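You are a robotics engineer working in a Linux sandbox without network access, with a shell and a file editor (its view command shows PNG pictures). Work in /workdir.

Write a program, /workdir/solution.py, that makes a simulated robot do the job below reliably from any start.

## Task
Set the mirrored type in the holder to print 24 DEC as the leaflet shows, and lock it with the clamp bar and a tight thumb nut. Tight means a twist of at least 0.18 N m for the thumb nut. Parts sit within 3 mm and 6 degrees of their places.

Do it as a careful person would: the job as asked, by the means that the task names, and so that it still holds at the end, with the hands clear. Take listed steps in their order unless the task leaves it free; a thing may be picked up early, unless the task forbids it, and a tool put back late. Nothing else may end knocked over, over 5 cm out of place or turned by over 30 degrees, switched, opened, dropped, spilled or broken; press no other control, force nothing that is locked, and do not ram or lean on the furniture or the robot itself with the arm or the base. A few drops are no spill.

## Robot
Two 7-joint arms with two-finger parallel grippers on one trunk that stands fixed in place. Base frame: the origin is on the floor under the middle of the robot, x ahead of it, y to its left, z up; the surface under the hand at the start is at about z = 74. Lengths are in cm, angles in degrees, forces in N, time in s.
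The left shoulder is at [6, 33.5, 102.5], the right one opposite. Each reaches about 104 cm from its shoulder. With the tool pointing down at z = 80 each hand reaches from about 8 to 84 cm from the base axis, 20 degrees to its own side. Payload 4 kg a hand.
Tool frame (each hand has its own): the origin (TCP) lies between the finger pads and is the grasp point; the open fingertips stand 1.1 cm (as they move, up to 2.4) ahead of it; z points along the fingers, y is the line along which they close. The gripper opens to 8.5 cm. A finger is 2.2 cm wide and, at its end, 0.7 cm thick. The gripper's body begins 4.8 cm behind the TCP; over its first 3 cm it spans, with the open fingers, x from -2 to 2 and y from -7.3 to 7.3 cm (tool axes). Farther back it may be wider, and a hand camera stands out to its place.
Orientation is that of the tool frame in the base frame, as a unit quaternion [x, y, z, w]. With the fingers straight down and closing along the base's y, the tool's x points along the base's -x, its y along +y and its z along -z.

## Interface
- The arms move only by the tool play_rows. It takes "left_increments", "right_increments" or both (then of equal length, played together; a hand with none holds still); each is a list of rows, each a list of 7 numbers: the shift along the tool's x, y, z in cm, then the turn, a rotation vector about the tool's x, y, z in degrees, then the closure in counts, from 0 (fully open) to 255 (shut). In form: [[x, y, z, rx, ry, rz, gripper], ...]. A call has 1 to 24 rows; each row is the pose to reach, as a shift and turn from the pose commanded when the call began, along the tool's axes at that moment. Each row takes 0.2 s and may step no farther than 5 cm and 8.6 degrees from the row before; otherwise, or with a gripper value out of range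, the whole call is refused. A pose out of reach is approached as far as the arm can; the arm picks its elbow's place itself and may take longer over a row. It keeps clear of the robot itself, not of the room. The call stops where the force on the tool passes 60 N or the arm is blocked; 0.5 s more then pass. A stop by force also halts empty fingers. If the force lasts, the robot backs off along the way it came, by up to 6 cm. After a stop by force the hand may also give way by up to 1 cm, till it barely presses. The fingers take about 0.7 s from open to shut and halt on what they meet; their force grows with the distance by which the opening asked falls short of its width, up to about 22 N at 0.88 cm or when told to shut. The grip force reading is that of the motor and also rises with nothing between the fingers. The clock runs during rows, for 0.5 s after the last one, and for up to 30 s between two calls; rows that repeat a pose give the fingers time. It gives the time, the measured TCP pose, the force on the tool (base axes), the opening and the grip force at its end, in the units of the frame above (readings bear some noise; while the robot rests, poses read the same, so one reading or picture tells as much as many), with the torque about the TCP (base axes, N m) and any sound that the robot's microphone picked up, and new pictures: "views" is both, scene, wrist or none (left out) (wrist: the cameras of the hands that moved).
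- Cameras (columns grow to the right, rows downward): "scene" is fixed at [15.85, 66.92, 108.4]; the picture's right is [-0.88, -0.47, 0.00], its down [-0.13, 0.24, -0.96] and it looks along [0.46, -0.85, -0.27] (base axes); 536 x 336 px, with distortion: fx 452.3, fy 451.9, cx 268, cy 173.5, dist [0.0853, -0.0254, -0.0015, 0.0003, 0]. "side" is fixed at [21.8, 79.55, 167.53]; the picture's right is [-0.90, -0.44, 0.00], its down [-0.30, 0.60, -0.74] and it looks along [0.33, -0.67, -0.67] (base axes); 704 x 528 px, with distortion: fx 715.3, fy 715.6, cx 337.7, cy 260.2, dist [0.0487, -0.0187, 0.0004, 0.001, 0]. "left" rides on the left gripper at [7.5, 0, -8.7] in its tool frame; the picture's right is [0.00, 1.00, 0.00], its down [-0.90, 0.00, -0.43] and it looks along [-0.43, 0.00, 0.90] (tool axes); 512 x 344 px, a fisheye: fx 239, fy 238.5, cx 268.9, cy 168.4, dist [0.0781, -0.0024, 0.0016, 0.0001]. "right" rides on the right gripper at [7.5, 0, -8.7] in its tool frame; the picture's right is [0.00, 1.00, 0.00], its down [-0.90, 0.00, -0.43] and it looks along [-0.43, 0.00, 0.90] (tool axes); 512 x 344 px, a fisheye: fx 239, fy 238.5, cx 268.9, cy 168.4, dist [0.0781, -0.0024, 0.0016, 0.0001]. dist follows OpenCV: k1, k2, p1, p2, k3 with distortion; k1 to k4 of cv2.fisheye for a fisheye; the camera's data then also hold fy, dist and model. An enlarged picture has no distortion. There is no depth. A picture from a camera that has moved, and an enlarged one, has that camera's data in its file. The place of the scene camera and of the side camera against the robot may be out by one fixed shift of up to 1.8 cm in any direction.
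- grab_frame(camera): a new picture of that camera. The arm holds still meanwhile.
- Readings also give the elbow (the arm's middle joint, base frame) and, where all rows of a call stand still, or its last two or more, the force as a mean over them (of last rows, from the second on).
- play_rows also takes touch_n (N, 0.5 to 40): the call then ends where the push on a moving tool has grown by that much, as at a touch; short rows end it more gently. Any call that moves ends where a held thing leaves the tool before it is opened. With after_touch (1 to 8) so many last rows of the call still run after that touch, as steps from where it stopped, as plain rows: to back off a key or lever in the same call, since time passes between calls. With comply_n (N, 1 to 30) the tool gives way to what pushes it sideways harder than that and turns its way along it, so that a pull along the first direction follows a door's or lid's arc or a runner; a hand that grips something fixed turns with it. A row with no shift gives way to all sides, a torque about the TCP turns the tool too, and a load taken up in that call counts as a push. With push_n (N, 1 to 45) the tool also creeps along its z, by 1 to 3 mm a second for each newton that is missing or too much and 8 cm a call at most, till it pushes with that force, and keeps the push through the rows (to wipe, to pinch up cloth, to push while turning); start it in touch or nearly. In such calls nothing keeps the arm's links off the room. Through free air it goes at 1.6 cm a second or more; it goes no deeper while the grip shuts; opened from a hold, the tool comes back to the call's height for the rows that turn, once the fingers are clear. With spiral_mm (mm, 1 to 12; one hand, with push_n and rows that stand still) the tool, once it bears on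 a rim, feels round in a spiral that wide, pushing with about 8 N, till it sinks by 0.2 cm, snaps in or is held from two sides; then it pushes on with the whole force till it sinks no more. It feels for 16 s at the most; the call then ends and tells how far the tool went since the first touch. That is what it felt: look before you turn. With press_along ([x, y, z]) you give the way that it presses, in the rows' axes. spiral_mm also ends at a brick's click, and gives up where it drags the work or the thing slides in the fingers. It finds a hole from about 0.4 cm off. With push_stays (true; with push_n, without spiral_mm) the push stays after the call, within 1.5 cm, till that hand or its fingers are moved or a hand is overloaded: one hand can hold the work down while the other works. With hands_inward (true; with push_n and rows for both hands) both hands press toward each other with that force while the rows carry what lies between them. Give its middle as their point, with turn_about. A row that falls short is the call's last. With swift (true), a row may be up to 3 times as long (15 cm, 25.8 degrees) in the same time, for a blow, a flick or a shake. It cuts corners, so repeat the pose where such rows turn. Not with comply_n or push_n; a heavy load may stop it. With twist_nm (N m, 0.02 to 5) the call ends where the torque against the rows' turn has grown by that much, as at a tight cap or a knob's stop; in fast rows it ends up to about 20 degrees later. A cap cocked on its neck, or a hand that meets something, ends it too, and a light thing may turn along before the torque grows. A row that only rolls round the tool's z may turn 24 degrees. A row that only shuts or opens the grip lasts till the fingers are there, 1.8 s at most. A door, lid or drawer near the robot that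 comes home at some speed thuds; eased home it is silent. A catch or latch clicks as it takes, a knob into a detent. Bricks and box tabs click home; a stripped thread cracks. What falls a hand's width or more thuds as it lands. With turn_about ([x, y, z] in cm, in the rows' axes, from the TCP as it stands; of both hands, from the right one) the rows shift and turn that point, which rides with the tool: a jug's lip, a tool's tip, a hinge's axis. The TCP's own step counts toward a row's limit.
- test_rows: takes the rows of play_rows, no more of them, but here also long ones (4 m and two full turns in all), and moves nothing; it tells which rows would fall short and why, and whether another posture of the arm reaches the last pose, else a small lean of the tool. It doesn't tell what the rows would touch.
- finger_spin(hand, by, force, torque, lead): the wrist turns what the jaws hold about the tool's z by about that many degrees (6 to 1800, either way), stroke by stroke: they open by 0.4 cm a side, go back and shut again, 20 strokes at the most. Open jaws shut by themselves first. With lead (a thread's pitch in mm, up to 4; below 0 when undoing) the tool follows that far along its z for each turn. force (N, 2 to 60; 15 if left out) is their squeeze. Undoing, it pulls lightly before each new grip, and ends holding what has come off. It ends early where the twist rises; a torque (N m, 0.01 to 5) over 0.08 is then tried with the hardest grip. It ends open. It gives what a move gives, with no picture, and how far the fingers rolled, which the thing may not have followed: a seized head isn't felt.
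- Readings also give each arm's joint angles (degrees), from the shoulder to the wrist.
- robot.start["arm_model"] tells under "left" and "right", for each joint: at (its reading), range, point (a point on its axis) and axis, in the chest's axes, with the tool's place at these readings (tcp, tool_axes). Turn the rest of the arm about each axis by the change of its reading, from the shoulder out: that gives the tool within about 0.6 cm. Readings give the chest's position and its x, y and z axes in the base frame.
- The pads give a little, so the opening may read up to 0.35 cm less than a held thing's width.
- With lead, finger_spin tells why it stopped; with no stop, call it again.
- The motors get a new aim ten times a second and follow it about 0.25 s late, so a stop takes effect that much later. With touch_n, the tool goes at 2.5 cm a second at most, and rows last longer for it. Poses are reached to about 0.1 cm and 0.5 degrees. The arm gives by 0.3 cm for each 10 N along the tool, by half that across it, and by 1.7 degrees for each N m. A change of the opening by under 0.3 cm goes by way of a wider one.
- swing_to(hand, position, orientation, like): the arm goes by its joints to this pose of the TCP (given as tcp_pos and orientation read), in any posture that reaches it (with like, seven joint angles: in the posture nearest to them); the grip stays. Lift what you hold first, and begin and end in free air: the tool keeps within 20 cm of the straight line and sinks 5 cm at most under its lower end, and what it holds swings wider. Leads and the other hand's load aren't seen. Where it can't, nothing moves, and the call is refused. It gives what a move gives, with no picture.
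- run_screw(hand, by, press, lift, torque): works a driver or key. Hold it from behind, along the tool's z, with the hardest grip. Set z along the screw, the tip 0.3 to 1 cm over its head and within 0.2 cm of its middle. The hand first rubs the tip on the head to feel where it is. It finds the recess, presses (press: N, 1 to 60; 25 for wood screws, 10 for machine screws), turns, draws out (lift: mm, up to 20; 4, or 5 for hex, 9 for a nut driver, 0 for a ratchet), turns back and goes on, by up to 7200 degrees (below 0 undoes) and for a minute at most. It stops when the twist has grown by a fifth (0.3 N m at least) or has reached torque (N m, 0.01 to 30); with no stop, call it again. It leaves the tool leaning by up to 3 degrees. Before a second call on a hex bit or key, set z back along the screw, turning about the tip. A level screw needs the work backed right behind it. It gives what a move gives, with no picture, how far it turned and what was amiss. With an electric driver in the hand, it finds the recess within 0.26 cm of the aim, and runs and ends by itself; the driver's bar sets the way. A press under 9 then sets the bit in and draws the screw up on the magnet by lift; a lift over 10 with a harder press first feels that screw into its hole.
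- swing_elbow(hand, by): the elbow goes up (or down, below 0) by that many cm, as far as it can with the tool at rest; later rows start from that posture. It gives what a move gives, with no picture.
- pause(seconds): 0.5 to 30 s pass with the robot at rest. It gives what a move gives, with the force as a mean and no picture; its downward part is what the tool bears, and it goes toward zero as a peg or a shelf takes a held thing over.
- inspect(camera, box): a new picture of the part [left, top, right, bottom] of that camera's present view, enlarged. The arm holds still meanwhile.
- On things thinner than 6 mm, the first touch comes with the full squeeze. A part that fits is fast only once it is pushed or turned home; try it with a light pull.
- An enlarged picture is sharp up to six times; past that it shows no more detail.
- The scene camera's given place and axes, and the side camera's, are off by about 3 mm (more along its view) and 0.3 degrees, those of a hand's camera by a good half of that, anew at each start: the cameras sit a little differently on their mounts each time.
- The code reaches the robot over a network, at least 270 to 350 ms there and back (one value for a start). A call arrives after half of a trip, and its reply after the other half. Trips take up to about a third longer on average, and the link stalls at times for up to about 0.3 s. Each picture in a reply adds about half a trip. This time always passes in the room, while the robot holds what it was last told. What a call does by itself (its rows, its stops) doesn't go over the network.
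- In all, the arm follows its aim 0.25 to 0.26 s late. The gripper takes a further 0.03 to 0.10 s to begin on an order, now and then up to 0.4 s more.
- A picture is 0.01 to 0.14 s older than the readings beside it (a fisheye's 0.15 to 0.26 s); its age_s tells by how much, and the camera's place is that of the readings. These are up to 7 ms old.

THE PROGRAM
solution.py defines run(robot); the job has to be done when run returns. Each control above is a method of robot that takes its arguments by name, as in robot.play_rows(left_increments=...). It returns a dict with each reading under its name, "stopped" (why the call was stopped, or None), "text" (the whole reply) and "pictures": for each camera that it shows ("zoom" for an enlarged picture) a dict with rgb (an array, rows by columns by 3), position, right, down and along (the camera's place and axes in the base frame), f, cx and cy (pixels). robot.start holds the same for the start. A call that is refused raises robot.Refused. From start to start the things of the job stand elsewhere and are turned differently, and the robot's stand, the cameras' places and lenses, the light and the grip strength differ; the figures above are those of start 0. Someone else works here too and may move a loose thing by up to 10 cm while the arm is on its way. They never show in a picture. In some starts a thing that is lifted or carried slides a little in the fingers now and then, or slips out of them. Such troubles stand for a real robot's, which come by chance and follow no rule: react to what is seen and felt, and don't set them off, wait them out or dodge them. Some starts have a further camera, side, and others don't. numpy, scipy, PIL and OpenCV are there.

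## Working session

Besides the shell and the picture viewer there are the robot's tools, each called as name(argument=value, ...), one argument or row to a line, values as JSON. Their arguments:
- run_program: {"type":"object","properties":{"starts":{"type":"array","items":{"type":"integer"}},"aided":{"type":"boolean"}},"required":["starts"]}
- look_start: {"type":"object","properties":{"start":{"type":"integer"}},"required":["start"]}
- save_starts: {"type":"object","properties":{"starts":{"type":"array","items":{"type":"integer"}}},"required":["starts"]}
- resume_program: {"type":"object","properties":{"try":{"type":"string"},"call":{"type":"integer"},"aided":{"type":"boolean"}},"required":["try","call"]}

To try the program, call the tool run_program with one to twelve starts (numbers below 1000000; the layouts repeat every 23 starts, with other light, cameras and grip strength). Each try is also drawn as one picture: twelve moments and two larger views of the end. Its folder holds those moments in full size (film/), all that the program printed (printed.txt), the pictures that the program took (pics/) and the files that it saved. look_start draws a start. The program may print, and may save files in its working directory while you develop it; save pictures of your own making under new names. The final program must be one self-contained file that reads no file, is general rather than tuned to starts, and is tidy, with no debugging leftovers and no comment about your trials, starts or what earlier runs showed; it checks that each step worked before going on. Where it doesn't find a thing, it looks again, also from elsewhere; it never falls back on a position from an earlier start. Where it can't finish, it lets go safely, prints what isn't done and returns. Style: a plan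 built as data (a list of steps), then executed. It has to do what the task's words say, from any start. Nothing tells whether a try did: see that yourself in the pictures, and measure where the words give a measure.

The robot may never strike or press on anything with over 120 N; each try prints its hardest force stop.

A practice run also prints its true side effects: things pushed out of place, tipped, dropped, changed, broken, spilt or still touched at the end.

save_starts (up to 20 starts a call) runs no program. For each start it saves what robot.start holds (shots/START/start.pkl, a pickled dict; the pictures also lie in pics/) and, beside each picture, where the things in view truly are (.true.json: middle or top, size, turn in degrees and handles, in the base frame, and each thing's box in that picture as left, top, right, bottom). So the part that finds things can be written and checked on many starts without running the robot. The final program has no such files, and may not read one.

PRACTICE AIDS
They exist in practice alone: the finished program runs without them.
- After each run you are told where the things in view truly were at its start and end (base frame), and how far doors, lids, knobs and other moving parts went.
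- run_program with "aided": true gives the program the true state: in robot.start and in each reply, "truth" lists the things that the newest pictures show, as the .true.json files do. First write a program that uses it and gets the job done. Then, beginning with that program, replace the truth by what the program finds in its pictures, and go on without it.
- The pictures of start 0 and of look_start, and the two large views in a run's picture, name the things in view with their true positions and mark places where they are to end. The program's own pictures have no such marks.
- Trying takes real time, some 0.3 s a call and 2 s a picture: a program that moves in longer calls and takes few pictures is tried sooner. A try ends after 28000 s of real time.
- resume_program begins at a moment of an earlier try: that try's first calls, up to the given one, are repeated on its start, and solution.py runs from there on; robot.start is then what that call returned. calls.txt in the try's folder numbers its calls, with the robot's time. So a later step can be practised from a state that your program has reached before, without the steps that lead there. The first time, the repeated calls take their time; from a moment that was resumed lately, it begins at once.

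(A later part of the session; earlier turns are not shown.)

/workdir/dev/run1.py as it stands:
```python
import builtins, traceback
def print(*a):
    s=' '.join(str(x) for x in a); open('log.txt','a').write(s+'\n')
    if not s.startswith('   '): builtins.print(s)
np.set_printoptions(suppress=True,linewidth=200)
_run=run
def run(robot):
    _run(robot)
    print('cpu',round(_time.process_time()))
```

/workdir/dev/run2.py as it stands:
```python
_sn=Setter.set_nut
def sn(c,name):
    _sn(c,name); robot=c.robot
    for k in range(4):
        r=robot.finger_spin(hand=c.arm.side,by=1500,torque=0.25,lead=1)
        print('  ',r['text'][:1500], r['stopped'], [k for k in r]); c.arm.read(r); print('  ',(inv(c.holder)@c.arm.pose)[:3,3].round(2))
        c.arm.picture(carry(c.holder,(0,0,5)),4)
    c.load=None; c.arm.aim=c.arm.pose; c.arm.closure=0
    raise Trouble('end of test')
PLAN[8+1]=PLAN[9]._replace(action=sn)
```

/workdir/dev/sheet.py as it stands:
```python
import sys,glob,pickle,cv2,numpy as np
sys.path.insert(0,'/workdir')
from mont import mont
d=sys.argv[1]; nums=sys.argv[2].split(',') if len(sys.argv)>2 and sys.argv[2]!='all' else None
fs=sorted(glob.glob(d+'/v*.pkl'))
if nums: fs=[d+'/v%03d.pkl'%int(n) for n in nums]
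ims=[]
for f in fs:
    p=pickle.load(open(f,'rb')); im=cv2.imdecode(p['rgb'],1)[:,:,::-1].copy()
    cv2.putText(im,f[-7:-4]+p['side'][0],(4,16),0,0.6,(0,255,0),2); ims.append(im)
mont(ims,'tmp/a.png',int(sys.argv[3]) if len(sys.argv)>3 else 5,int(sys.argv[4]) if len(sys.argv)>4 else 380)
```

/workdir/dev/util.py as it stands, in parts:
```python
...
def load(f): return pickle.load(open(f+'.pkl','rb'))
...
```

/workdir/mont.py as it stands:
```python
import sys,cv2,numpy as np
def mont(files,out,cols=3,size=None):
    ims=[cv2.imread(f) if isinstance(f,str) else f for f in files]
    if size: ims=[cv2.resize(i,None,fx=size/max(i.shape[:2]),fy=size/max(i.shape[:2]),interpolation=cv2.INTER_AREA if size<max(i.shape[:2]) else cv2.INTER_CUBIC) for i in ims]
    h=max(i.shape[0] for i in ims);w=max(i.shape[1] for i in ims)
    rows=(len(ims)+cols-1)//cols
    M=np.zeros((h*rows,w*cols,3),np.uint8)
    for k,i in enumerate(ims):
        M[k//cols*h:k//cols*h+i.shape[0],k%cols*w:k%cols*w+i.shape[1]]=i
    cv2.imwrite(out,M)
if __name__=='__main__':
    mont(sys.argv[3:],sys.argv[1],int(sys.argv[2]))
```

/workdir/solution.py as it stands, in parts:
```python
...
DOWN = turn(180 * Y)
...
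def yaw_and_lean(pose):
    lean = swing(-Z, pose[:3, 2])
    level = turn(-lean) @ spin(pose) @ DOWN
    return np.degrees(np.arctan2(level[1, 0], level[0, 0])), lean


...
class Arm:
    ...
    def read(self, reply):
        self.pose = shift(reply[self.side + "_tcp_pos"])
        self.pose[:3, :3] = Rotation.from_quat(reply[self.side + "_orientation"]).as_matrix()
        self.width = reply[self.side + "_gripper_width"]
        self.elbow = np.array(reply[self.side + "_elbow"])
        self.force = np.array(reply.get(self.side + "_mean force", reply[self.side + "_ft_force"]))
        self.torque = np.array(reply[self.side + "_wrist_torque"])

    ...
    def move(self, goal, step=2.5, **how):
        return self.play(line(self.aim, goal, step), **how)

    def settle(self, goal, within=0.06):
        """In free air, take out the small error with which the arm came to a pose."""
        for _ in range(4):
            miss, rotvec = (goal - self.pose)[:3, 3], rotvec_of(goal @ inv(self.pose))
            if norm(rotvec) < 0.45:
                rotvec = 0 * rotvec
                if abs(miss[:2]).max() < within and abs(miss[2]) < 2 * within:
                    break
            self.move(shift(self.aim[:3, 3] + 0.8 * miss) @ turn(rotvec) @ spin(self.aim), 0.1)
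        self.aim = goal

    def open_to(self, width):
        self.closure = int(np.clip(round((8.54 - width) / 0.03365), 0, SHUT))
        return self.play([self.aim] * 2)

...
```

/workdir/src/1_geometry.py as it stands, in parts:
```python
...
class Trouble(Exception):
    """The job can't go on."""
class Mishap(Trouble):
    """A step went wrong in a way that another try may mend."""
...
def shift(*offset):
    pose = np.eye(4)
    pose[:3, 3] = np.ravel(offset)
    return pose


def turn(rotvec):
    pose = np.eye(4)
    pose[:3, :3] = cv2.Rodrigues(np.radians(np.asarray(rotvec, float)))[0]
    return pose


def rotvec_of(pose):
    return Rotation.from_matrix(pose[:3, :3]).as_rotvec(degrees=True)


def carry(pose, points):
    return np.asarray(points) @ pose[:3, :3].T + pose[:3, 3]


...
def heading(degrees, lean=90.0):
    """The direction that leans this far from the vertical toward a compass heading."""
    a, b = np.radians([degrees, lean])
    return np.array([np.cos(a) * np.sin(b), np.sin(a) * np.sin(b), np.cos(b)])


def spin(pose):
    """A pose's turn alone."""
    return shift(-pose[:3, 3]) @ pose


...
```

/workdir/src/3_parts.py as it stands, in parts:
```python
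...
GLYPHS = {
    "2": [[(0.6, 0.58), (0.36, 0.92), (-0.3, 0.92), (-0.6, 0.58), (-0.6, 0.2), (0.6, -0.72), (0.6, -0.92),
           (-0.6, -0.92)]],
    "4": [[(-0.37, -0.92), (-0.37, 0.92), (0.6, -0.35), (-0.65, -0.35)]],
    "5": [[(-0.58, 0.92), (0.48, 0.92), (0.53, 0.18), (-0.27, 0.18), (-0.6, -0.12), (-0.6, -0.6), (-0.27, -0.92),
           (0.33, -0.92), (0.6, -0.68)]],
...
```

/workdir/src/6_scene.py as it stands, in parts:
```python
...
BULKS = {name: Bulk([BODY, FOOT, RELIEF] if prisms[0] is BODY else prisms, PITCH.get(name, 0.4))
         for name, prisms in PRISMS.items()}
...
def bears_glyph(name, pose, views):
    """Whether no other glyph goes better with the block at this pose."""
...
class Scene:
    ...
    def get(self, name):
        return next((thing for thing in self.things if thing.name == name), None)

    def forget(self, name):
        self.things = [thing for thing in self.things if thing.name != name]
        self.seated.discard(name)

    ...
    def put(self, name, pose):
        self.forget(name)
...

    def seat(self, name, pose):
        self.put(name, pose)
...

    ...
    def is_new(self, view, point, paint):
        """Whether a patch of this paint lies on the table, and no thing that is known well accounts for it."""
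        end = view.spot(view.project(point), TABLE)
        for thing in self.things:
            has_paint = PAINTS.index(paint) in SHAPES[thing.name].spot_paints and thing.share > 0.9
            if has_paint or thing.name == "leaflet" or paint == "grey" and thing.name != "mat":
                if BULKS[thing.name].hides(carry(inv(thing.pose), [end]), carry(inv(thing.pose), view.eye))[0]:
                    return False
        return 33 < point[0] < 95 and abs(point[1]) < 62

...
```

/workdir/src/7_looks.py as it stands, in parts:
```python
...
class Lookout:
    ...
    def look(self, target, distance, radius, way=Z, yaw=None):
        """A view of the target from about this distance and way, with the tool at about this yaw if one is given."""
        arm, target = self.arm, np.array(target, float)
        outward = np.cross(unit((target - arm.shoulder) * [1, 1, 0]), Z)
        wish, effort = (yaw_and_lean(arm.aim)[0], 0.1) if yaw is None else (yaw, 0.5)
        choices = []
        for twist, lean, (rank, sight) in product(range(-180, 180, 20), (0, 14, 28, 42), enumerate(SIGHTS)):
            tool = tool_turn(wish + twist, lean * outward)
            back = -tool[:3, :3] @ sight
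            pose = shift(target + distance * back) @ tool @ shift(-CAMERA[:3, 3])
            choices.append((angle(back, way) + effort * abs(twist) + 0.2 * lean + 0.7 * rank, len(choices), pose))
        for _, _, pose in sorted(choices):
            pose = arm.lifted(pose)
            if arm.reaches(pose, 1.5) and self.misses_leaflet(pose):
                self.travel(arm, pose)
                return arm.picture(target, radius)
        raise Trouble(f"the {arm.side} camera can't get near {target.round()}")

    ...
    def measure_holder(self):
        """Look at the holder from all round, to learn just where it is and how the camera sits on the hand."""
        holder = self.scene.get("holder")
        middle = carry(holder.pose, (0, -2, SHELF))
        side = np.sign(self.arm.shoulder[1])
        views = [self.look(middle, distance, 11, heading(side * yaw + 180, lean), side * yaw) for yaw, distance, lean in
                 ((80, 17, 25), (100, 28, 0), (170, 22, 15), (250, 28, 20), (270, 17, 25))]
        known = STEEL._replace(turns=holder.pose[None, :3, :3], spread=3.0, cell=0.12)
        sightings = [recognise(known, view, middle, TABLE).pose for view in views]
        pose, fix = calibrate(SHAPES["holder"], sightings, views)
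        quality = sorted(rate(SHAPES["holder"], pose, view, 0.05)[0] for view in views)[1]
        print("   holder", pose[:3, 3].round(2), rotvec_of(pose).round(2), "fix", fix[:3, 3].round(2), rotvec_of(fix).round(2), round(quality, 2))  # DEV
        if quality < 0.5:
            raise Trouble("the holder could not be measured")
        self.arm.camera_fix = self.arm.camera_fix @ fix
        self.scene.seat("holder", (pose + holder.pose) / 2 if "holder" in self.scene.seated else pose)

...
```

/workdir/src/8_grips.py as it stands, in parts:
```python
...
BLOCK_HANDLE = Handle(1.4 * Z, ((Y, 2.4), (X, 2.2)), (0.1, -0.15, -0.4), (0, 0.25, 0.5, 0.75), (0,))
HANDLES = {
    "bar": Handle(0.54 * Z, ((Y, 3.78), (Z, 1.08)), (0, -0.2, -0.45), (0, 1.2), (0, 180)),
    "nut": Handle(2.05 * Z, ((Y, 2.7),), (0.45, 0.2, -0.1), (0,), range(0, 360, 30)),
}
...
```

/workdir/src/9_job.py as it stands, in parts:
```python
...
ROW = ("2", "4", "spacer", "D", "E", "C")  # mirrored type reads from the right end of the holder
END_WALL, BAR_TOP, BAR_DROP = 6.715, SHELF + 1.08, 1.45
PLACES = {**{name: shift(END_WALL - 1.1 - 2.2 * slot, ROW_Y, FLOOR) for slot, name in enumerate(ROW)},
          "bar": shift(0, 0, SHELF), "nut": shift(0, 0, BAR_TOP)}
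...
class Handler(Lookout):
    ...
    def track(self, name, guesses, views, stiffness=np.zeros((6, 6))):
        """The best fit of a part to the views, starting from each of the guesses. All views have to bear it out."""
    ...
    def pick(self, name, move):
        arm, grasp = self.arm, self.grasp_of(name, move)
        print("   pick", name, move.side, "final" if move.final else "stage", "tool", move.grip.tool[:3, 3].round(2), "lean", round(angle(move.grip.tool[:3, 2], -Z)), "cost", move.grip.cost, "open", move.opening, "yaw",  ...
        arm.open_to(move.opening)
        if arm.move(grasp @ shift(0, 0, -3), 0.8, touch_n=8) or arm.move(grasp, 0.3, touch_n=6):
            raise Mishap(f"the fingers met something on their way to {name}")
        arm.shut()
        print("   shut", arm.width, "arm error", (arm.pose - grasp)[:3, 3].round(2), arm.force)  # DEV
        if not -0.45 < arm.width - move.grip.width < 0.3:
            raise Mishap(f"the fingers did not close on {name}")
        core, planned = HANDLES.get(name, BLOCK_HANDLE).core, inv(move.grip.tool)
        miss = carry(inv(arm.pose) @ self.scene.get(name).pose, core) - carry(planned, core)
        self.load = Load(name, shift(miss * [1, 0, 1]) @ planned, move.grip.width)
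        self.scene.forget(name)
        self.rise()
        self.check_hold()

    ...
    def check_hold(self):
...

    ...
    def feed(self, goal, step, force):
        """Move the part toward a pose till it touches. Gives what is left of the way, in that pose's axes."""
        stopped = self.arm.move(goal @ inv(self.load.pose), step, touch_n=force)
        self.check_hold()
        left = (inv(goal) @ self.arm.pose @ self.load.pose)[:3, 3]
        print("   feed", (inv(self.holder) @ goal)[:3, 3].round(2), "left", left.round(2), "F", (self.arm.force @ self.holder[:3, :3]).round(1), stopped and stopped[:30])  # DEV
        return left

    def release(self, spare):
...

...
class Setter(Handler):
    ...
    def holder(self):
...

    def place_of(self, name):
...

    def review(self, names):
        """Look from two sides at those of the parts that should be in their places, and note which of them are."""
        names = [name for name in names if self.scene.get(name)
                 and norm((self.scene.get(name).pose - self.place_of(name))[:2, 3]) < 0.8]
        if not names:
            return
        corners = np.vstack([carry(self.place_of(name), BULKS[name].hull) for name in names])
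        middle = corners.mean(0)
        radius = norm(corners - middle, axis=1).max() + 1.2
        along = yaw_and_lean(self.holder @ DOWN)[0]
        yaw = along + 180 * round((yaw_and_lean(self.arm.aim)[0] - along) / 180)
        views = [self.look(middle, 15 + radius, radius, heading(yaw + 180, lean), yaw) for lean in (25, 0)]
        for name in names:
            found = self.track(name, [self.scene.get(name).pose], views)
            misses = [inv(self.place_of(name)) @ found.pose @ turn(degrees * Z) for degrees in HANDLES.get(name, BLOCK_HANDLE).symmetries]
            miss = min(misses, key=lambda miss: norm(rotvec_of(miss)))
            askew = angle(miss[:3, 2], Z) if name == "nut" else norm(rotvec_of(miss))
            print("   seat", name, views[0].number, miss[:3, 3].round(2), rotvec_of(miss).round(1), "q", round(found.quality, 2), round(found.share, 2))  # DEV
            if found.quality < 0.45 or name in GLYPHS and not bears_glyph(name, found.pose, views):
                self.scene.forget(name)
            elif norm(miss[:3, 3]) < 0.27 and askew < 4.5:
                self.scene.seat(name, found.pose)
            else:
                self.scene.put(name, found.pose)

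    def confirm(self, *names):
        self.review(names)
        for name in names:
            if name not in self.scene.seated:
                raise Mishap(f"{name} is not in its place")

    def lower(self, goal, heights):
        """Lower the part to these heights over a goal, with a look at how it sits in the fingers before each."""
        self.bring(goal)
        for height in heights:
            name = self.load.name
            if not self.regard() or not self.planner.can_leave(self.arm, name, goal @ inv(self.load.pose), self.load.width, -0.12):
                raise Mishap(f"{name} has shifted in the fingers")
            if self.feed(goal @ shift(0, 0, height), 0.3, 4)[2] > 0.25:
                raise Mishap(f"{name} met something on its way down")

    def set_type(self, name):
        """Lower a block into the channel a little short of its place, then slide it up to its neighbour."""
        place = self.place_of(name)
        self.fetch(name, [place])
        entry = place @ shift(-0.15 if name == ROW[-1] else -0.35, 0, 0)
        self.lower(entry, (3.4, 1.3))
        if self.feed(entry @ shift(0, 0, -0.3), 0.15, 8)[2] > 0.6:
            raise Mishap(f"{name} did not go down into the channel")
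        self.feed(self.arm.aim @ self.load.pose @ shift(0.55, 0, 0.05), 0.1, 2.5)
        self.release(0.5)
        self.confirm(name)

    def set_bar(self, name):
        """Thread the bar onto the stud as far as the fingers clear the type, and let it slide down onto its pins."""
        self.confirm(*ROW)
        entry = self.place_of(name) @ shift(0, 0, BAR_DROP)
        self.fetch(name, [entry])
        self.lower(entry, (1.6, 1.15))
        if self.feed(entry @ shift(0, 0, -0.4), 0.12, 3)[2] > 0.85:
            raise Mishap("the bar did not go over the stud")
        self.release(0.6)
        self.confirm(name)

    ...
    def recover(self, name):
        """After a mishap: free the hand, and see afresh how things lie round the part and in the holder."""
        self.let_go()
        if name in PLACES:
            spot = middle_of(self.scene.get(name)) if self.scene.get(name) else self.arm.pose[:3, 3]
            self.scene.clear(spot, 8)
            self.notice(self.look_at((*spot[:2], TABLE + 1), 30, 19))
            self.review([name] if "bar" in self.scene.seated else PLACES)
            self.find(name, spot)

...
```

```bash
cd /workdir; sed -n '/measure 2/,$p' runs/014_start6/log.txt | cut -c1-170
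```

```text
   measure 2 40 [52.16 -6.53 75.44] moved [-0.06  0.02 -0.05] [ 0. -0.  0.] q 0.88 1.0
   glyph 2 [(1.81, '2'), (0.89, 'C'), (0.86, 'D')]
   pick 2 right final tool [0.   0.   3.69] lean 0 cost 0 open 4.4 yaw -145 [54. 46.  6.]
   shut 2.38 arm error [-0.14  0.02 -0.02] [-0.02  0.25  0.11]
   in hand 42 [ 0.03 -0.   -0.01] [-0.   0.3  0. ] q 0.83 0.88 w 2.38
   feed [ 5.26 -3.25  5.  ] left [ 0.02 -0.03 -0.05] F [0.1 0.6 0.4] None
   in hand 43 [ 0.01 -0.   -0.01] [-0.  0.  0.] q 0.82 0.88 w 2.38
   feed [ 5.26 -3.25  2.9 ] left [-0.05  0.    0.01] F [-0.4 -0.6  0.1] None
   feed [ 5.26 -3.25  1.3 ] left [-0.1  -0.01  0.26] F [0.1 1.2 4.3] None
   feed [ 5.82 -3.25  1.35] left [-0.28 -0.02  0.22] F [-2.4  1.6  4.7] None
   seat 2 44 [-0.06 -0.03 -0.07] [0.1 0.3 0.2] q 0.91 0.85
   glyph 2 [(1.86, '2'), (0.91, 'C'), (0.85, 'D')]
   measure 4 46 [ 52.16 -36.8   75.41] moved [-0.01  0.02 -0.09] [ 0.  0. -0.] q 0.9 1.0
   glyph 4 [(1.89, '4'), (0.77, 'A'), (0.61, '6')]
   pick 4 right final tool [-0.25  0.    3.69] lean 0 cost 2 open 4.4 yaw 65 [  47.   36. -111.]
   shut 2.42 arm error [-0.07  0.03  0.01] [-0.1  -0.24  0.08]
   in hand 48 [-0.01 -0.   -0.03] [-0.   0.7  0. ] q 0.81 0.93 w 2.42
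   feed [ 3.06 -3.25  5.  ] left [-0.07 -0.09  0.01] F [-0.5 -1.1  0.6] None
   in hand 49 [-0.  0. -0.] [-0.   0.3  0. ] q 0.83 0.93 w 2.42
   feed [ 3.06 -3.25  2.9 ] left [-0.01 -0.15  0.05] F [-0.   0.6 -0.8] None
   feed [ 3.06 -3.25  1.3 ] left [-0.01 -0.01  0.25] F [-0.3  0.8  2.6] None
   feed [ 3.62 -3.25  1.35] left [-0.28 -0.03  0.21] F [-2.  -0.8  3.1] None
   seat 4 50 [-0.05 -0.02 -0.05] [0.1 0.5 0.1] q 0.92 0.55
   glyph 4 [(1.85, '4'), (0.66, 'A'), (0.49, '6')]
   measure spacer 52 [ 73.77 -18.07  75.01] moved [-0.01 -0.05 -0.19] [ 1. -1. -0.] q 0.84 1.0
   pick spacer right stage tool [0.   0.36 3.93] lean 8 cost 6 open 4.2 yaw 173 [ 66.  57. -23.]
   shut 2.21 arm error [-0.01  0.04  0.03] [-0.12  0.27 -0.17]
   in hand 54 [-0.01 -0.   -0.06] [ 0.  -1.1 -0. ] q 0.74 0.98 w 2.21
   feed [  8.22 -11.83   0.6 ] left [ 0.11 -0.02 -0.08] F [ 0.3 -0.3 -0.3] None
   feed [  8.22 -11.83  -0.6 ] left [ 0.04 -0.03  0.51] F [ 0.3 -0.1  0.6] stopped in row 7 (right hand):
   measure spacer 55 [49.91 -6.01 75.05] moved [-0.04 -0.03 -0.06] [ 0. -1. -0.] q 0.7 1.0
   pick spacer right final tool [-0.25  0.    3.69] lean 0 cost 2 open 4.4 yaw -157 [53. 46. -9.]
   shut 2.4 arm error [-0.03 -0.03 -0.06] [-0.08  0.22  0.34]
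   in hand 57 [-0.05 -0.   -0.04] [ 0.   2.9 -0. ] q 0.87 0.85 w 2.4
   feed [ 0.86 -3.25  5.  ] left [-0.01  0.07 -0.11] F [ 0.1  0.1 -0.2] None
   in hand 58 [-0. -0. -0.] [ 0.   0.3 -0. ] q 0.9 0.84 w 2.4
   feed [ 0.86 -3.25  2.9 ] left [-0.05  0.04 -0.08] F [-0.7  0.4  0.2] None
   feed [ 0.86 -3.25  1.3 ] left [-0.06  0.04  0.2 ] F [ 0.7 -0.2  3.2] None
   feed [ 1.42 -3.25  1.35] left [-0.17  0.02  0.13] F [-0.5  0.4  1.7] stopped in row 6 (right hand):
   seat spacer 59 [ 0.03  0.07 -0.15] [ 0.9 -0.9  0.3] q 0.9 0.99
   measure D 61 [78.51 21.98 75.49] moved [ 0.02  0.07 -0.01] [-0.  0. -0.] q 0.82 1.0
   glyph D [(1.67, 'D'), (1.06, 'C'), (0.96, '6')]
   pick D left final tool [-0.6   0.    3.88] lean 8 cost 8 open 4.4 yaw 95 [ 72.  81. -81.]
   shut 2.4 arm error [-0.01  0.24  0.25] [0.06 0.05 0.23]
   in hand 63 [ 0.01  0.   -0.01] [0.  0.5 0. ] q 0.85 0.95 w 2.4
   feed [-1.34 -3.25  5.  ] left [-0.08  0.19  0.11] F [ 0.7  0.6 -0.6] None
   in hand 64 [ 0.  0. -0.] [ 0. -0. -0.] q 0.84 0.95 w 2.4
   feed [-1.34 -3.25  2.9 ] left [-0.1   0.14  0.09] F [ 0.7 -1.1 -0.5] None
   feed [-1.34 -3.25  1.3 ] left [-0.15  0.06  0.3 ] F [ 0.4 -1.6  2.4] None
   feed [-0.78 -3.25  1.35] left [-0.69  0.06  0.25] F [-0.4 -1.   2.5] stopped in row 3 (left hand): 
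   seat D 65 [-0.54  0.08 -0.12] [ 0.7  0.6 -0. ] q 0.71 0.82
   glyph D [(1.67, 'D'), (0.97, 'C'), (0.92, '6')]
Trying again: D is not in its place.
   seen 68 D [58.8  3.9 77.6] 0.92 1.0
   seat 2 69 [-0.07 -0.02 -0.01] [0.1 0.5 0.4] q 0.8 0.95
   glyph 2 [(1.71, '2'), (0.81, 'C'), (0.74, 'E')]
   seat 4 69 [-0.09 -0.02 -0.01] [0.3 1.  0.1] q 0.81 0.55
   glyph 4 [(1.74, '4'), (0.64, 'A'), (0.45, '6')]
   seat spacer 69 [-0.07  0.07 -0.  ] [ 1.   0.5 -0.3] q 0.93 0.49
   seat D 69 [-0.45  0.09  0.01] [ 0.6 -0.3 -0.2] q 0.73 0.73
   glyph D [(1.61, 'D'), (0.99, 'C'), (0.94, '6')]
   measure D 71 [58.84  3.97 77.04] moved [-0.    0.05 -0.07] [-0.  0.  0.] q 0.8 0.74
   glyph D [(1.74, 'D'), (1.0, 'C'), (0.91, '6')]
   pick D left final tool [-0.25  0.    3.69] lean 0 cost 2 open 4.4 yaw 90 [ 60.  56. -61.]
   shut 2.4 arm error [-0.01  0.04 -0.2 ] [-0.68 -0.16  0.15]
   in hand 73 [-0.    0.   -0.03] [-0.   0.2  0. ] q 0.79 0.87 w 2.4
   feed [-1.34 -3.25  5.  ] left [ 0.04  0.14 -0.2 ] F [-1.1  0.4 -0.2] None
   in hand 74 [ 0.01  0.   -0.02] [-0. -0.  0.] q 0.77 0.87 w 2.4
   feed [-1.34 -3.25  2.9 ] left [ 0.03  0.12 -0.08] F [ 0.4  0.5 -0. ] None
   feed [-1.34 -3.25  1.3 ] left [0.   0.11 0.29] F [-0.2  0.2  0.7] stopped in row 11 (left hand):
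   feed [-0.79 -3.16  1.64] left [-0.25 -0.05 -0.05] F [-1.2 -0.   0.7] stopped in row 6 (left hand): 
   seat D 75 [-0.08  0.07 -0.06] [0.8 0.  0.1] q 0.86 0.62
   glyph D [(1.83, 'D'), (1.01, 'C'), (0.97, '6')]
   measure E 77 [73.47  1.08 75.47] moved [-0.02  0.04 -0.03] [-0.  0. -0.] q 0.87 1.0
   glyph E [(1.8, 'E'), (1.06, 'C'), (1.03, '6')]
   pick E left final tool [-0.94  0.    3.78] lean 16 cost 8 open 4.4 yaw 105 [ 69.  62. -61.]
   shut 2.39 arm error [0.06 0.11 0.09] [-0.13 -0.01  0.04]
   in hand 79 [-0.02  0.   -0.02] [-0.  -0.4 -0. ] q 0.81 0.88 w 2.39
   feed [-3.54 -3.25  5.  ] left [ 0.09  0.05 -0.09] F [ 1.1 -0.3 -0.3] None
   in hand 80 [ 0.    0.   -0.01] [-0.   0.1 -0. ] q 0.83 0.89 w 2.39
   feed [-3.54 -3.25  2.9 ] left [-0.01  0.01 -0.11] F [ 0.1  1.  -0.2] None
   feed [-3.54 -3.25  1.3 ] left [-0.04  0.09  0.31] F [-1.5 -1.8  5.3] None
   feed [-2.98 -3.25  1.35] left [-0.26  0.08  0.25] F [-0.4 -1.4  2.5] stopped in row 6 (left hand): 
   seat E 81 [-0.05  0.07  0.04] [ 0.2 -0.1  0.2] q 0.87 0.54
   glyph E [(1.77, 'E'), (1.0, 'C'), (0.94, '6')]
   measure C 83 [63.72 -7.99 75.44] moved [-0.05  0.05 -0.05] [ 0.  1. -0.] q 0.88 1.0
   glyph C [(1.82, 'C'), (1.02, '6'), (0.93, 'D')]
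   pick C left final tool [-0.25  0.    3.69] lean 0 cost 2 open 4.4 yaw 109 [ 71.  77. -35.]
   shut 2.41 arm error [ 0.03 -0.   -0.22] [ 0.16 -0.13  0.62]
   in hand 85 [ 0.  0. -0.] [-0.   0.6  0. ] q 0.82 0.85 w 2.41
   feed [-5.54 -3.25  5.  ] left [ 0.07 -0.07 -0.27] F [ 0.3  0.5 -1.2] None
   in hand 86 [ 0.01  0.   -0.  ] [-0.   0.1  0. ] q 0.8 0.85 w 2.41
   feed [-5.54 -3.25  2.9 ] left [ 0.07 -0.01 -0.32] F [ 0.1 -0.4 -0.1] None
   feed [-5.54 -3.25  1.3 ] left [ 0.05 -0.01  0.25] F [-1.2  0.1  0. ] stopped in row 11 (left hand):
   feed [-4.94 -3.28  1.6 ] left [-0.51  0.03 -0.05] F [-1.3 -0.   0.8] stopped in row 4 (left hand): 
   seat C 87 [-0.1   0.   -0.08] [ 0.4  0.1 -0. ] q 0.89 0.56
   glyph C [(1.82, 'C'), (1.0, '6'), (0.9, 'D')]
   seat 2 89 [-0.03 -0.03 -0.12] [-0.1 -0.6  0.5] q 0.82 1.0
   glyph 2 [(1.68, '2'), (0.7, 'E'), (0.67, 'D')]
   seat 4 89 [-0.05 -0.02 -0.08] [ 0.3 -0.6  1.1] q 0.81 0.58
   glyph 4 [(1.67, '4'), (0.65, 'A'), (0.45, '6')]
   seat spacer 89 [-0.12  0.1  -0.1 ] [ 2.3  1.8 -0. ] q 0.87 1.0
   seat D 89 [-0.09  0.08 -0.09] [1.1 0.3 0.5] q 0.72 0.62
   glyph D [(1.59, 'D'), (0.92, 'C'), (0.86, '6')]
   seat E 89 [-0.12  0.07 -0.13] [ 0.8 -0.3  0.3] q 0.79 0.54
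   glyph E [(1.65, 'E'), (0.91, 'C'), (0.83, '6')]
   seat C 89 [-0.2   0.03 -0.22] [1.2 0.7 0.2] q 0.74 0.55
   glyph C [(1.58, 'C'), (0.86, '6'), (0.76, 'E')]
Trying again: C is not in its place.
   seen 92 bar [72.7 13.7 74.6] 0.94 1.0
   seat 2 93 [-0.01 -0.02 -0.06] [ 0.5 -0.6  0.4] q 0.85 1.0
   glyph 2 [(1.71, '2'), (0.76, 'E'), (0.75, 'D')]
   seat 4 93 [-0.05 -0.03  0.  ] [0.4 0.3 0.3] q 0.86 1.0
   glyph 4 [(1.74, '4'), (0.63, 'A'), (0.46, '6')]
   seat spacer 93 [-0.08  0.06 -0.03] [1.3 1.6 0.1] q 0.9 1.0
   seat D 93 [-0.03  0.06 -0.04] [1.2 0.1 0.4] q 0.69 0.62
   glyph D [(1.59, 'D'), (1.04, 'C'), (0.91, '6')]
   seat E 93 [-0.06  0.07 -0.04] [1.1 1.2 0.4] q 0.66 0.54
   glyph E [(1.43, 'E'), (0.95, '6'), (0.92, 'C')]
   seat C 93 [-0.03  0.03 -0.06] [ 1.2 -1.1  0.4] q 0.83 0.55
   glyph C [(1.67, 'C'), (0.9, '6'), (0.82, 'E')]
   seat 2 95 [-0.03 -0.03 -0.1 ] [ 0.6 -0.2  0.4] q 0.84 1.0
   glyph 2 [(1.71, '2'), (0.73, 'E'), (0.72, 'C')]
   seat 4 95 [-0.07 -0.03 -0.07] [0.6 0.1 0.3] q 0.84 1.0
   glyph 4 [(1.75, '4'), (0.65, 'A'), (0.47, '6')]
   seat spacer 95 [-0.04  0.05 -0.07] [ 1.5 -2.7  0.2] q 0.93 0.5
   seat D 95 [-0.1   0.06 -0.13] [1.4 0.4 0.3] q 0.74 0.62
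   glyph D [(1.64, 'D'), (0.94, 'C'), (0.87, '6')]
   seat E 95 [-0.1   0.07 -0.12] [ 1.3 -0.4  0.4] q 0.84 0.54
   glyph E [(1.69, 'E'), (0.92, 'C'), (0.88, '6')]
   seat C 95 [-0.13  0.03 -0.19] [ 1.6 -0.2  0.2] q 0.79 0.55
   glyph C [(1.65, 'C'), (0.85, '6'), (0.76, 'E')]
   measure bar 97 [72.72 13.7  74.55] moved [ 0.02  0.   -0.04] [-0.  0. -0.] q 0.88 1.0
   pick bar left final tool [0.38 0.   3.24] lean 8 cost 12 open 5.779999999999999 yaw 85 [ 71.  78. -73.]
   shut 3.77 arm error [ 0.01 -0.06  0.12] [-0.75  0.07  0.37]
   in hand 99 [-0.04 -0.    0.04] [ 0.  -0.2  0.1] q 0.83 0.9 w 3.75
   feed [ 0.  -0.   5.6] left [ 0.06 -0.14 -0.08] F [-0.   0.9 -5.4] None
   in hand 100 [-0.01 -0.    0.02] [0. 0. 0.] q 0.84 0.89 w 3.76
   feed [ 0.   -0.    5.15] left [ 0.02 -0.15 -0.11] F [-0.7  0.9 -5. ] None
   feed [ 0.  -0.   3.6] left [0.   0.04 0.91] F [ 0.  -0.7 -5.4] stopped in row 6 (left hand): 
Trying again: the bar did not go over the stud.
   in hand 101 [ 0.   -0.    0.01] [0.  0.3 0. ] q 0.85 0.9 w 3.76
   in hand 102 [-0.01 -0.    0.06] [-0.  -0.3  0. ] q 0.89 0.9 w 3.76
   feed [  8.5  -20.71   0.6 ] left [ 0.24 -0.09  0.03] F [-0.9 -0.  -4.5] None
   feed [  8.5  -20.71  -0.6 ] left [ 0.21 -0.03  0.5 ] F [-0.4 -1.2 -3.4] stopped in row 7 (left hand): 
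   seen 104 bar [41.1 -6.3 74.6] 0.94 1.0
   seat 2 105 [-0.03  0.   -0.02] [ 0.5 -0.7  0.3] q 0.8 0.87
   glyph 2 [(1.66, '2'), (0.82, 'C'), (0.75, 'E')]
   seat 4 105 [-0.09 -0.01  0.02] [0.3 0.4 0.2] q 0.85 1.0
   glyph 4 [(1.71, '4'), (0.64, 'A'), (0.48, '6')]
   seat spacer 105 [-0.08  0.09 -0.03] [ 1.5 -1.6 -0.2] q 0.93 0.5
   seat D 105 [-0.08  0.09 -0.05] [1.2 0.3 0.2] q 0.66 0.62
   glyph D [(1.55, 'D'), (0.95, 'C'), (0.88, '6')]
   seat E 105 [ 0.01  0.09 -0.05] [ 1.1 -2.1  0.6] q 0.82 1.0
   glyph E [(1.63, 'E'), (0.89, 'C'), (0.87, '6')]
   seat C 105 [-0.05  0.05 -0.03] [ 1.3 -0.9  0.4] q 0.81 0.85
   glyph C [(1.63, 'C'), (0.88, '6'), (0.77, 'E')]
   seat 2 107 [-0.   -0.    0.04] [ 0.4 -0.9  0.3] q 0.79 0.87
   glyph 2 [(1.64, '2'), (0.83, 'C'), (0.76, 'D')]
   seat 4 107 [-0.07 -0.02  0.06] [0.2 0.4 0.2] q 0.83 0.57
   glyph 4 [(1.68, '4'), (0.66, 'A'), (0.47, '6')]
   seat spacer 107 [-0.09  0.08 -0.07] [ 1.6  0.1 -0.1] q 0.91 0.5
   seat D 107 [-0.05  0.08 -0.01] [1.  0.4 0.1] q 0.65 0.62
   glyph D [(1.54, 'D'), (0.95, 'C'), (0.87, '6')]
   seat E 107 [-0.    0.09 -0.04] [ 1.2 -1.3  0.5] q 0.72 0.54
   glyph E [(1.53, 'E'), (0.9, 'C'), (0.86, '6')]
   seat C 107 [0.01 0.04 0.01] [ 1.2 -1.2  0.4] q 0.82 0.74
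   glyph C [(1.65, 'C'), (0.86, '6'), (0.79, 'E')]
   measure bar 109 [41.09 -6.25 74.62] moved [0.02 0.   0.04] [-0.  1. -0.] q 0.85 1.0
   pick bar left final tool [0.87 0.   2.96] lean 8 cost 2 open 5.779999999999999 yaw 120 [56. 55. -9.]
   shut 3.79 arm error [-0.    0.01  0.01] [0.12 0.06 0.05]
   in hand 111 [-0.02  0.    0.12] [ 0.  -0.4  0.1] q 0.82 0.95 w 3.79
   feed [ 0.  -0.   5.6] left [-0.02 -0.04  0.05] F [-0.5 -0.3 -5. ] None
   in hand 112 [-0.01  0.    0.04] [ 0.  -0.3  0.1] q 0.84 0.95 w 3.79
   feed [ 0.   -0.    5.15] left [-0.08 -0.05  0.02] F [ 0.6  0.9 -5.1] None
   feed [ 0.  -0.   3.6] left [-0.04 -0.06  0.15] F [ 1.5  1.3 -5.2] stopped in row 13 (left hand):
   seat bar 113 [ 0.   -0.18  0.45] [-6.5 -2.4 -0.1] q 0.72 0.99
Trying again: bar is not in its place.
   seen 116 bar [61.7  2.6 76.7] 0.65 1.0
   seat 2 117 [ 0.04  0.02 -0.08] [0.8 0.  0.8] q 0.69 0.85
   glyph 2 [(1.4, '2'), (0.6, 'E'), (0.54, 'C')]
   seat 4 117 [-0.05 -0.09 -0.08] [-1.9  0.7  0. ] q 0.6 0.55
   glyph 4 [(1.31, '4'), (0.65, 'A'), (0.43, '6')]
   seat spacer 117 [0.05 0.06 0.29] [-0.2 -1.3  0.6] q 0.79 0.43
   seat D 117 [-0.04  0.01 -0.12] [-0.9  1.2  0.3] q 0.7 0.49
   glyph D [(1.6, 'D'), (0.81, 'C'), (0.69, '6')]
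   seat E 117 [0.24 0.06 0.02] [-0.2 -4.9  0.9] q 0.74 0.86
   glyph E [(1.64, 'E'), (0.88, 'C'), (0.81, '6')]
   seat C 117 [ 0.1   0.12 -0.04] [ 2.3 -2.2 -1.1] q 0.72 0.85
   glyph C [(1.53, 'C'), (0.88, '6'), (0.74, 'D')]
   seat bar 117 [ 0.   -0.06  0.05] [ 1.5 -0.8 -0.3] q 0.7 1.0
Trying again: no hand can take spacer.
   seen 120 E [58.9  5.6 77.6] 0.46 1.0
   seen 124 spacer [62.  12.  75.3] 0.49 1.0
   seen 133 spacer [58.2 -8.7 75.3] 0.25 1.0
   seen 135 unread block [ 92.6 -17.5  75.7] 0.52 1.0
Stopping: the right camera can't get near [ 93. -17.  76.].
Not done: set the spacer in the holder; set the E in the holder; tighten the thumb nut; take the left hand clear; take the right hand clear.
cpu 127
```

```bash
cd /workdir; python dev/sheet.py runs/014_start6 111,112,113,114,117,118 3 620
```

```text
(no output)
```

View /workdir/tmp/a.png

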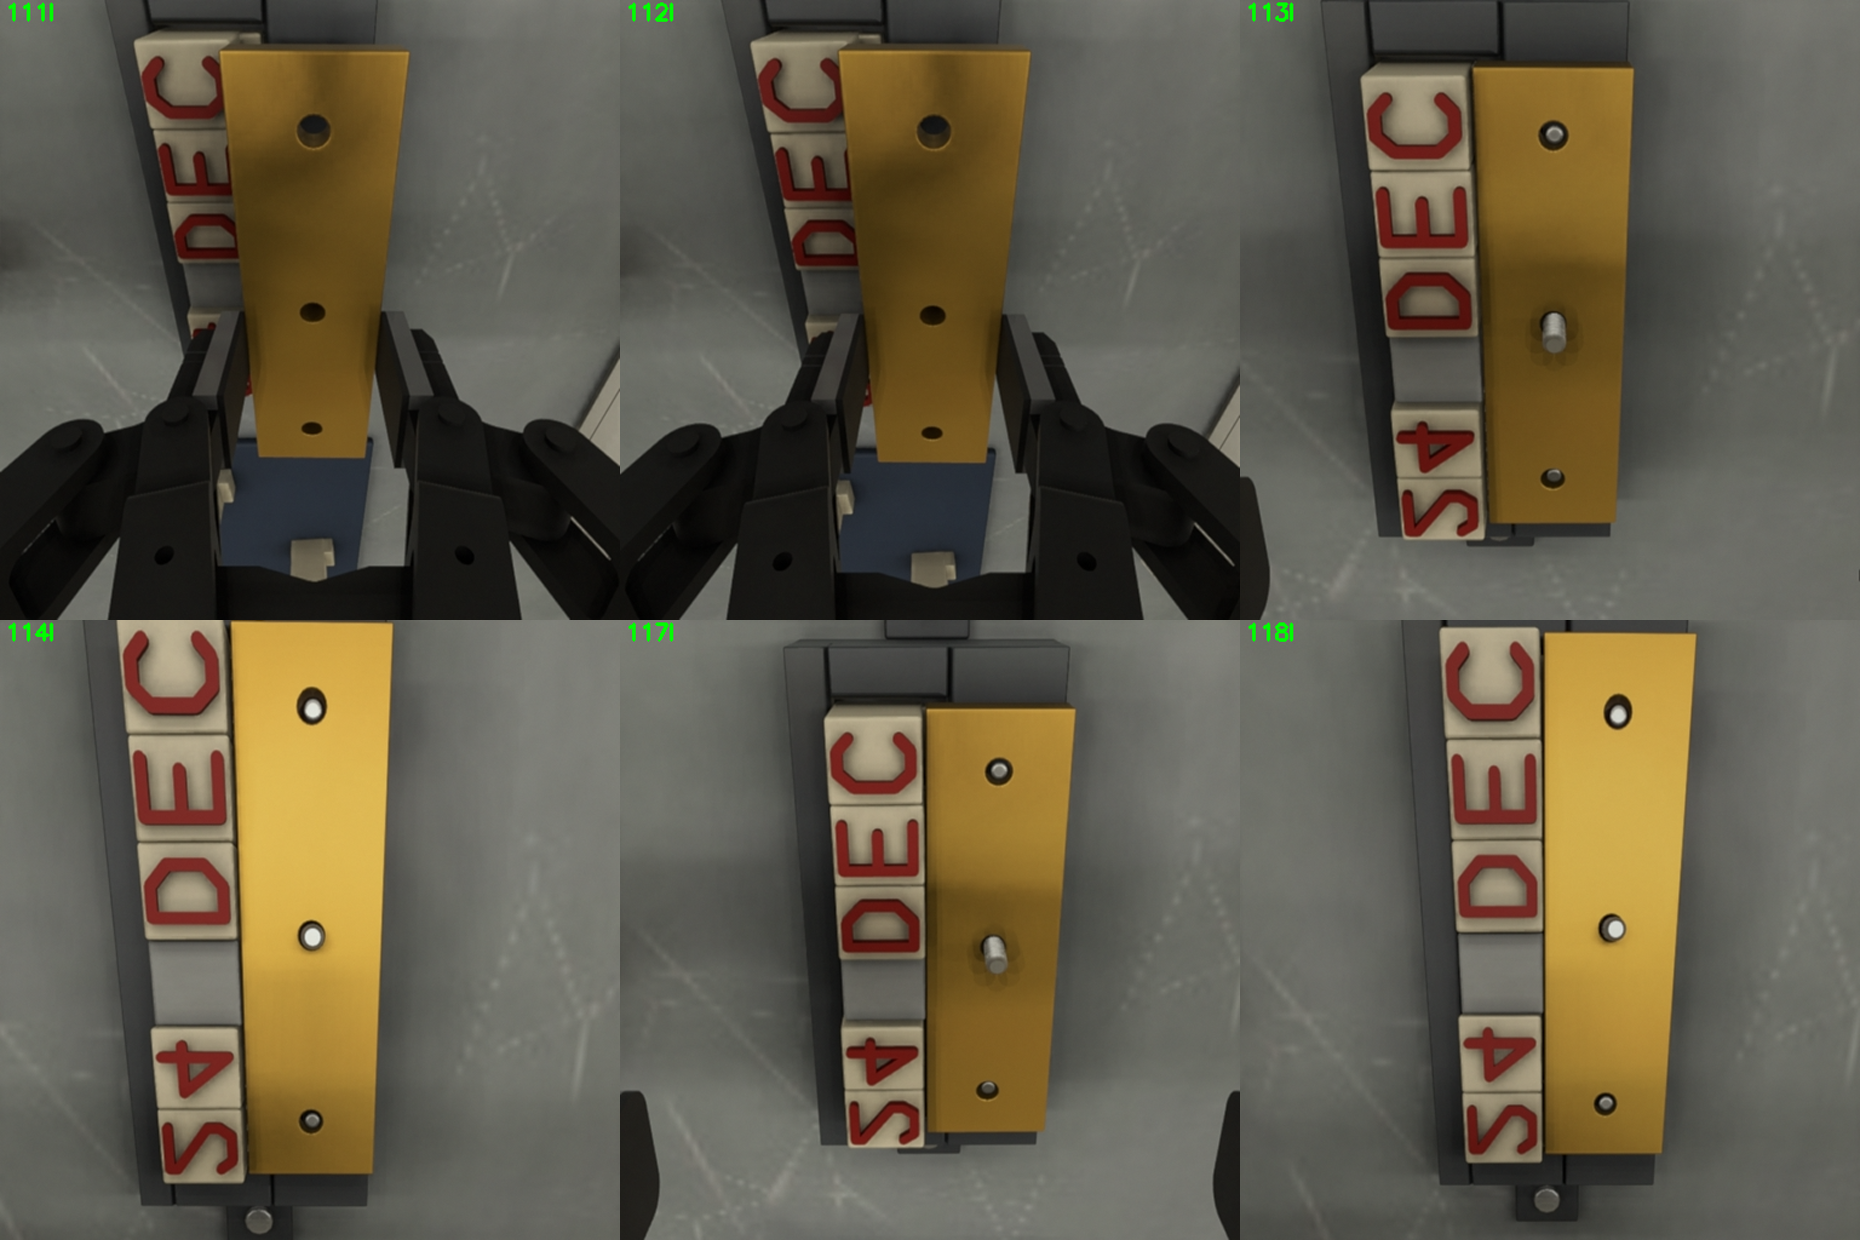

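```bash
cd /workdir; python - <<'E'
s=open('src/9_job.py').read()
s=s.replace("SHELF + 1.08, 1.45","SHELF + 1.12, 1.72")
s=s.replace('''        if arm.move(grasp @ shift(0, 0, -3), 0.8, touch_n=8) or arm.move(grasp, 0.3, touch_n=6):
''','''        over = grasp @ shift(0, 0, -3)
        if arm.move(over, 0.8, touch_n=8) or arm.settle(over, 0.1) or arm.move(grasp, 0.3, touch_n=6):
''')
s=s.replace('''        """Move the part toward a pose till it touches. Gives what is left of the way, in that pose's axes."""
        stopped = self.arm.move(goal @ inv(self.load.pose), step, touch_n=force)
        self.check_hold()
        left = (inv(goal) @ self.arm.pose @ self.load.pose)[:3, 3]
        print("   feed", (inv(self.holder) @ goal)[:3, 3].round(2), "left", left.round(2), "F", (self.arm.force @ self.holder[:3, :3]).round(1), stopped and stopped[:30])  # DEV
        return left
''','''        """Move the part toward a pose till something holds it up. Gives what is left of the way, in that pose's axes."""
        for _ in range(5):
            before = self.arm.pose
            stopped = self.arm.move(goal @ inv(self.load.pose), step, touch_n=force)
            self.check_hold()
            left = (inv(goal) @ self.arm.pose @ self.load.pose)[:3, 3]
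            print("   feed", (inv(self.holder) @ goal)[:3, 3].round(2), "left", left.round(2), "F", (self.arm.force @ self.holder[:3, :3]).round(1), stopped and stopped[:30])  # DEV
            if not stopped or norm((self.arm.pose - before)[:3, 3]) < 0.07:
                break
        return left
''')
i=s.index('    def review'); j=s.index('    def confirm')
s=s[:i]+'''    def review(self, names):
        """Look from two sides at those of the parts that should be in their places, and note which of them are."""
        names = [name for name in names if self.scene.get(name)
                 and norm((self.scene.get(name).pose - self.place_of(name))[:2, 3]) < 0.8]
        if not names:
            return
        corners = np.vstack([carry(self.place_of(name), BULKS[name].hull) for name in names])
        middle = corners.mean(0)
        radius = norm(corners - middle, axis=1).max() + 1.2
        along = yaw_and_lean(self.holder @ DOWN)[0]
        yaw = along + 180 * round((yaw_and_lean(self.arm.aim)[0] - along) / 180)
        views = [self.look(middle, 15 + 1.3 * radius, radius, heading(yaw + 180, lean), yaw) for lean in (37, 0)]
        for name in names:
            pose, hull = self.scene.get(name).pose, BULKS[name].hull
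            turns = HANDLES.get(name, BLOCK_HANDLE).symmetries
            place = min((self.place_of(name) @ turn(degrees * Z) for degrees in turns), key=lambda place: norm(place - pose))
            found = self.track(name, [place, pose], views, np.diag([0, 0, 1, 30, 30, 30]))
            miss = abs(carry(inv(place) @ found.pose, hull) - hull).max()
            print("   seat", name, views[0].number, (inv(place) @ found.pose)[:3, 3].round(2), rotvec_of(inv(place) @ found.pose).round(1), "miss", round(miss, 2), "q", round(found.quality, 2), round(found.share, 2))  # DEV
            if found.quality < 0.4 or name in GLYPHS and not bears_glyph(name, found.pose, views):
                self.scene.forget(name)
            elif miss < (0.55 if name in self.scene.seated else 0.33):
                self.scene.seat(name, place)
            else:
                self.scene.put(name, found.pose)

'''+s[j:]
s=s.replace('''                raise Mishap(f"{name} met something on its way down")
''','''                raise Mishap(f"{name} met something on its way down")
            self.arm.settle(goal @ shift(0, 0, height) @ inv(self.load.pose), 0.05)
''')
i=s.index('        entry = place @ shift(-0.15'); j=s.index('        self.release(0.5)')
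s=s[:i]+'''        entry = place @ shift(-0.35, 0, 0)
        self.lower(entry, (3.4, 1.3))
        if name == ROW[-1]:
            entry = place @ shift(-0.12, 0, 0)
            self.arm.settle(entry @ shift(0, 0, 1.3) @ inv(self.load.pose), 0.05)
        if self.feed(entry @ shift(0, 0, -0.3), 0.15, 6)[2] > 0.6:
            raise Mishap(f"{name} did not go down into the channel")
        here = shift(self.arm.pose[:3, 3] + 0.04 * Z) @ spin(self.arm.aim) @ self.load.pose
        self.feed(here @ shift(0.2 - (inv(place) @ here)[0, 3], 0, 0), 0.1, 3)
'''+s[j:]
s=s.replace("self.lower(entry, (1.6, 1.15))","self.lower(entry, (1.4, 0.8))")
s=s.replace("if self.feed(entry @ shift(0, 0, -0.4), 0.12, 3)[2] > 0.85:","if self.feed(entry @ shift(0, 0, -0.4), 0.12, 4)[2] > 0.7:")
s=s.replace('''            self.review([name] if "bar" in self.scene.seated else PLACES)
''','''            self.review(["bar", "nut"])
            if "bar" not in self.scene.seated:
                self.review(ROW)
''')
open('src/9_job.py','w').write(s)
s=open('src/8_grips.py').read()
s=s.replace("(0, -0.2, -0.45), (0, 1.2)","(0.25, 0.05, -0.2), (0, 1.2)")
open('src/8_grips.py','w').write(s)
s=open('src/5_arm.py').read()
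i=s.index('    def settle'); j=s.index('    def open_to')
s=s[:i]+'''    def settle(self, goal, within):
        """In free air, take out the small error with which the arm came to a pose. Tells why it stopped, or None."""
        for _ in range(4):
            miss, rotvec = (goal - self.pose)[:3, 3], rotvec_of(goal @ inv(self.pose))
            print("   settle", miss.round(2), rotvec.round(1))  # DEV
            if norm(rotvec) < 0.45:
                rotvec = 0 * rotvec
                if abs(miss[:2]).max() < within and abs(miss[2]) < 2 * within:
                    break
            stopped = self.move(shift(self.aim[:3, 3] + 0.9 * miss) @ turn(rotvec) @ spin(self.aim), 0.1, touch_n=6)
            if stopped:
                return stopped
        self.aim = goal
        return None

'''+s[j:]
open('src/5_arm.py','w').write(s)
s=open('src/6_scene.py').read()
s=s.replace("33 < point[0] < 95","30 < point[0] < 89")
open('src/6_scene.py','w').write(s)
s=open('src/7_looks.py').read()
s=s.replace('''raise Trouble(f"the {arm.side} camera can't get near''','''raise Mishap(f"the {arm.side} camera can't get near''')
s=s.replace('raise Trouble("the holder could not be measured")','raise Mishap("the holder could not be measured")')
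open('src/7_looks.py','w').write(s)
E
dev/build.sh "dev/run1.py dev/run2.py"
```

```text
(no output)
```

run_program(
  starts=[6],
)

```text
start 6: the program ran to its end; ended at 808 s after 347 calls; force stops 0; side effects: none; picture: runs/015_start6/film.png
truly, at the start (base frame, cm): letter c block middle [63.8, -8.0, 75.5], turned -71.0 degrees; letter d block middle [78.5, 21.9, 75.5], turned -85.0 degrees; letter e block middle [73.5, 1.1, 75.5], turned -75.0 degrees; figure two block middle [52.2, -6.5, 75.5], turned 35.0 degrees; blank spacer middle [73.8, -18.0, 75.2], turned 83.0 degrees; figure four block middle [52.2, -36.8, 75.5], turned -115.0 degrees; clamp bar middle [72.7, 13.7, 74.5], turned -95.0 degrees; thumb nut middle [46.7, 0.8, 75.3], turned 92.0 degrees; figure five block middle [55.3, -16.5, 76.1], turned -87.0 degrees; figure six block middle [61.9, -25.5, 76.1], turned -85.0 degrees; letter a block middle [55.3, 21.5, 76.1], turned -88.0 degrees; letter n block middle [55.3, 33.5, 76.1], turned -87.0 degrees
truly, at the end (base frame, cm): letter c block middle [58.8, 8.0, 77.1], turned -90.0 degrees; letter d block middle [58.8, 3.5, 77.1], turned -90.0 degrees; letter e block middle [58.8, 5.7, 77.1], turned -90.0 degrees; figure two block middle [58.8, -3.1, 77.1], turned -90.0 degrees; blank spacer middle [58.8, 1.3, 76.8], turned -90.0 degrees; figure four block middle [58.8, -0.9, 77.1], turned -90.0 degrees; clamp bar middle [61.7, 2.4, 77.1], turned -90.0 degrees; thumb nut middle [61.7, 2.5, 79.0], turned 122.0 degrees; figure five block middle [55.3, -16.5, 76.1], turned -87.0 degrees; letter a block middle [55.3, 21.5, 76.1], turned -88.0 degrees; leaflet middle [87.1, -5.2, 87.3], turned -91.0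 degrees; figure six block middle [61.9, -25.5, 76.1], turned -85.0 degrees; letter n block middle [55.3, 33.5, 76.1], turned -87.0 degrees
Stopping: end of test.
Not done: tighten the thumb nut; take the left hand clear; take the right hand clear.
cpu 70
```

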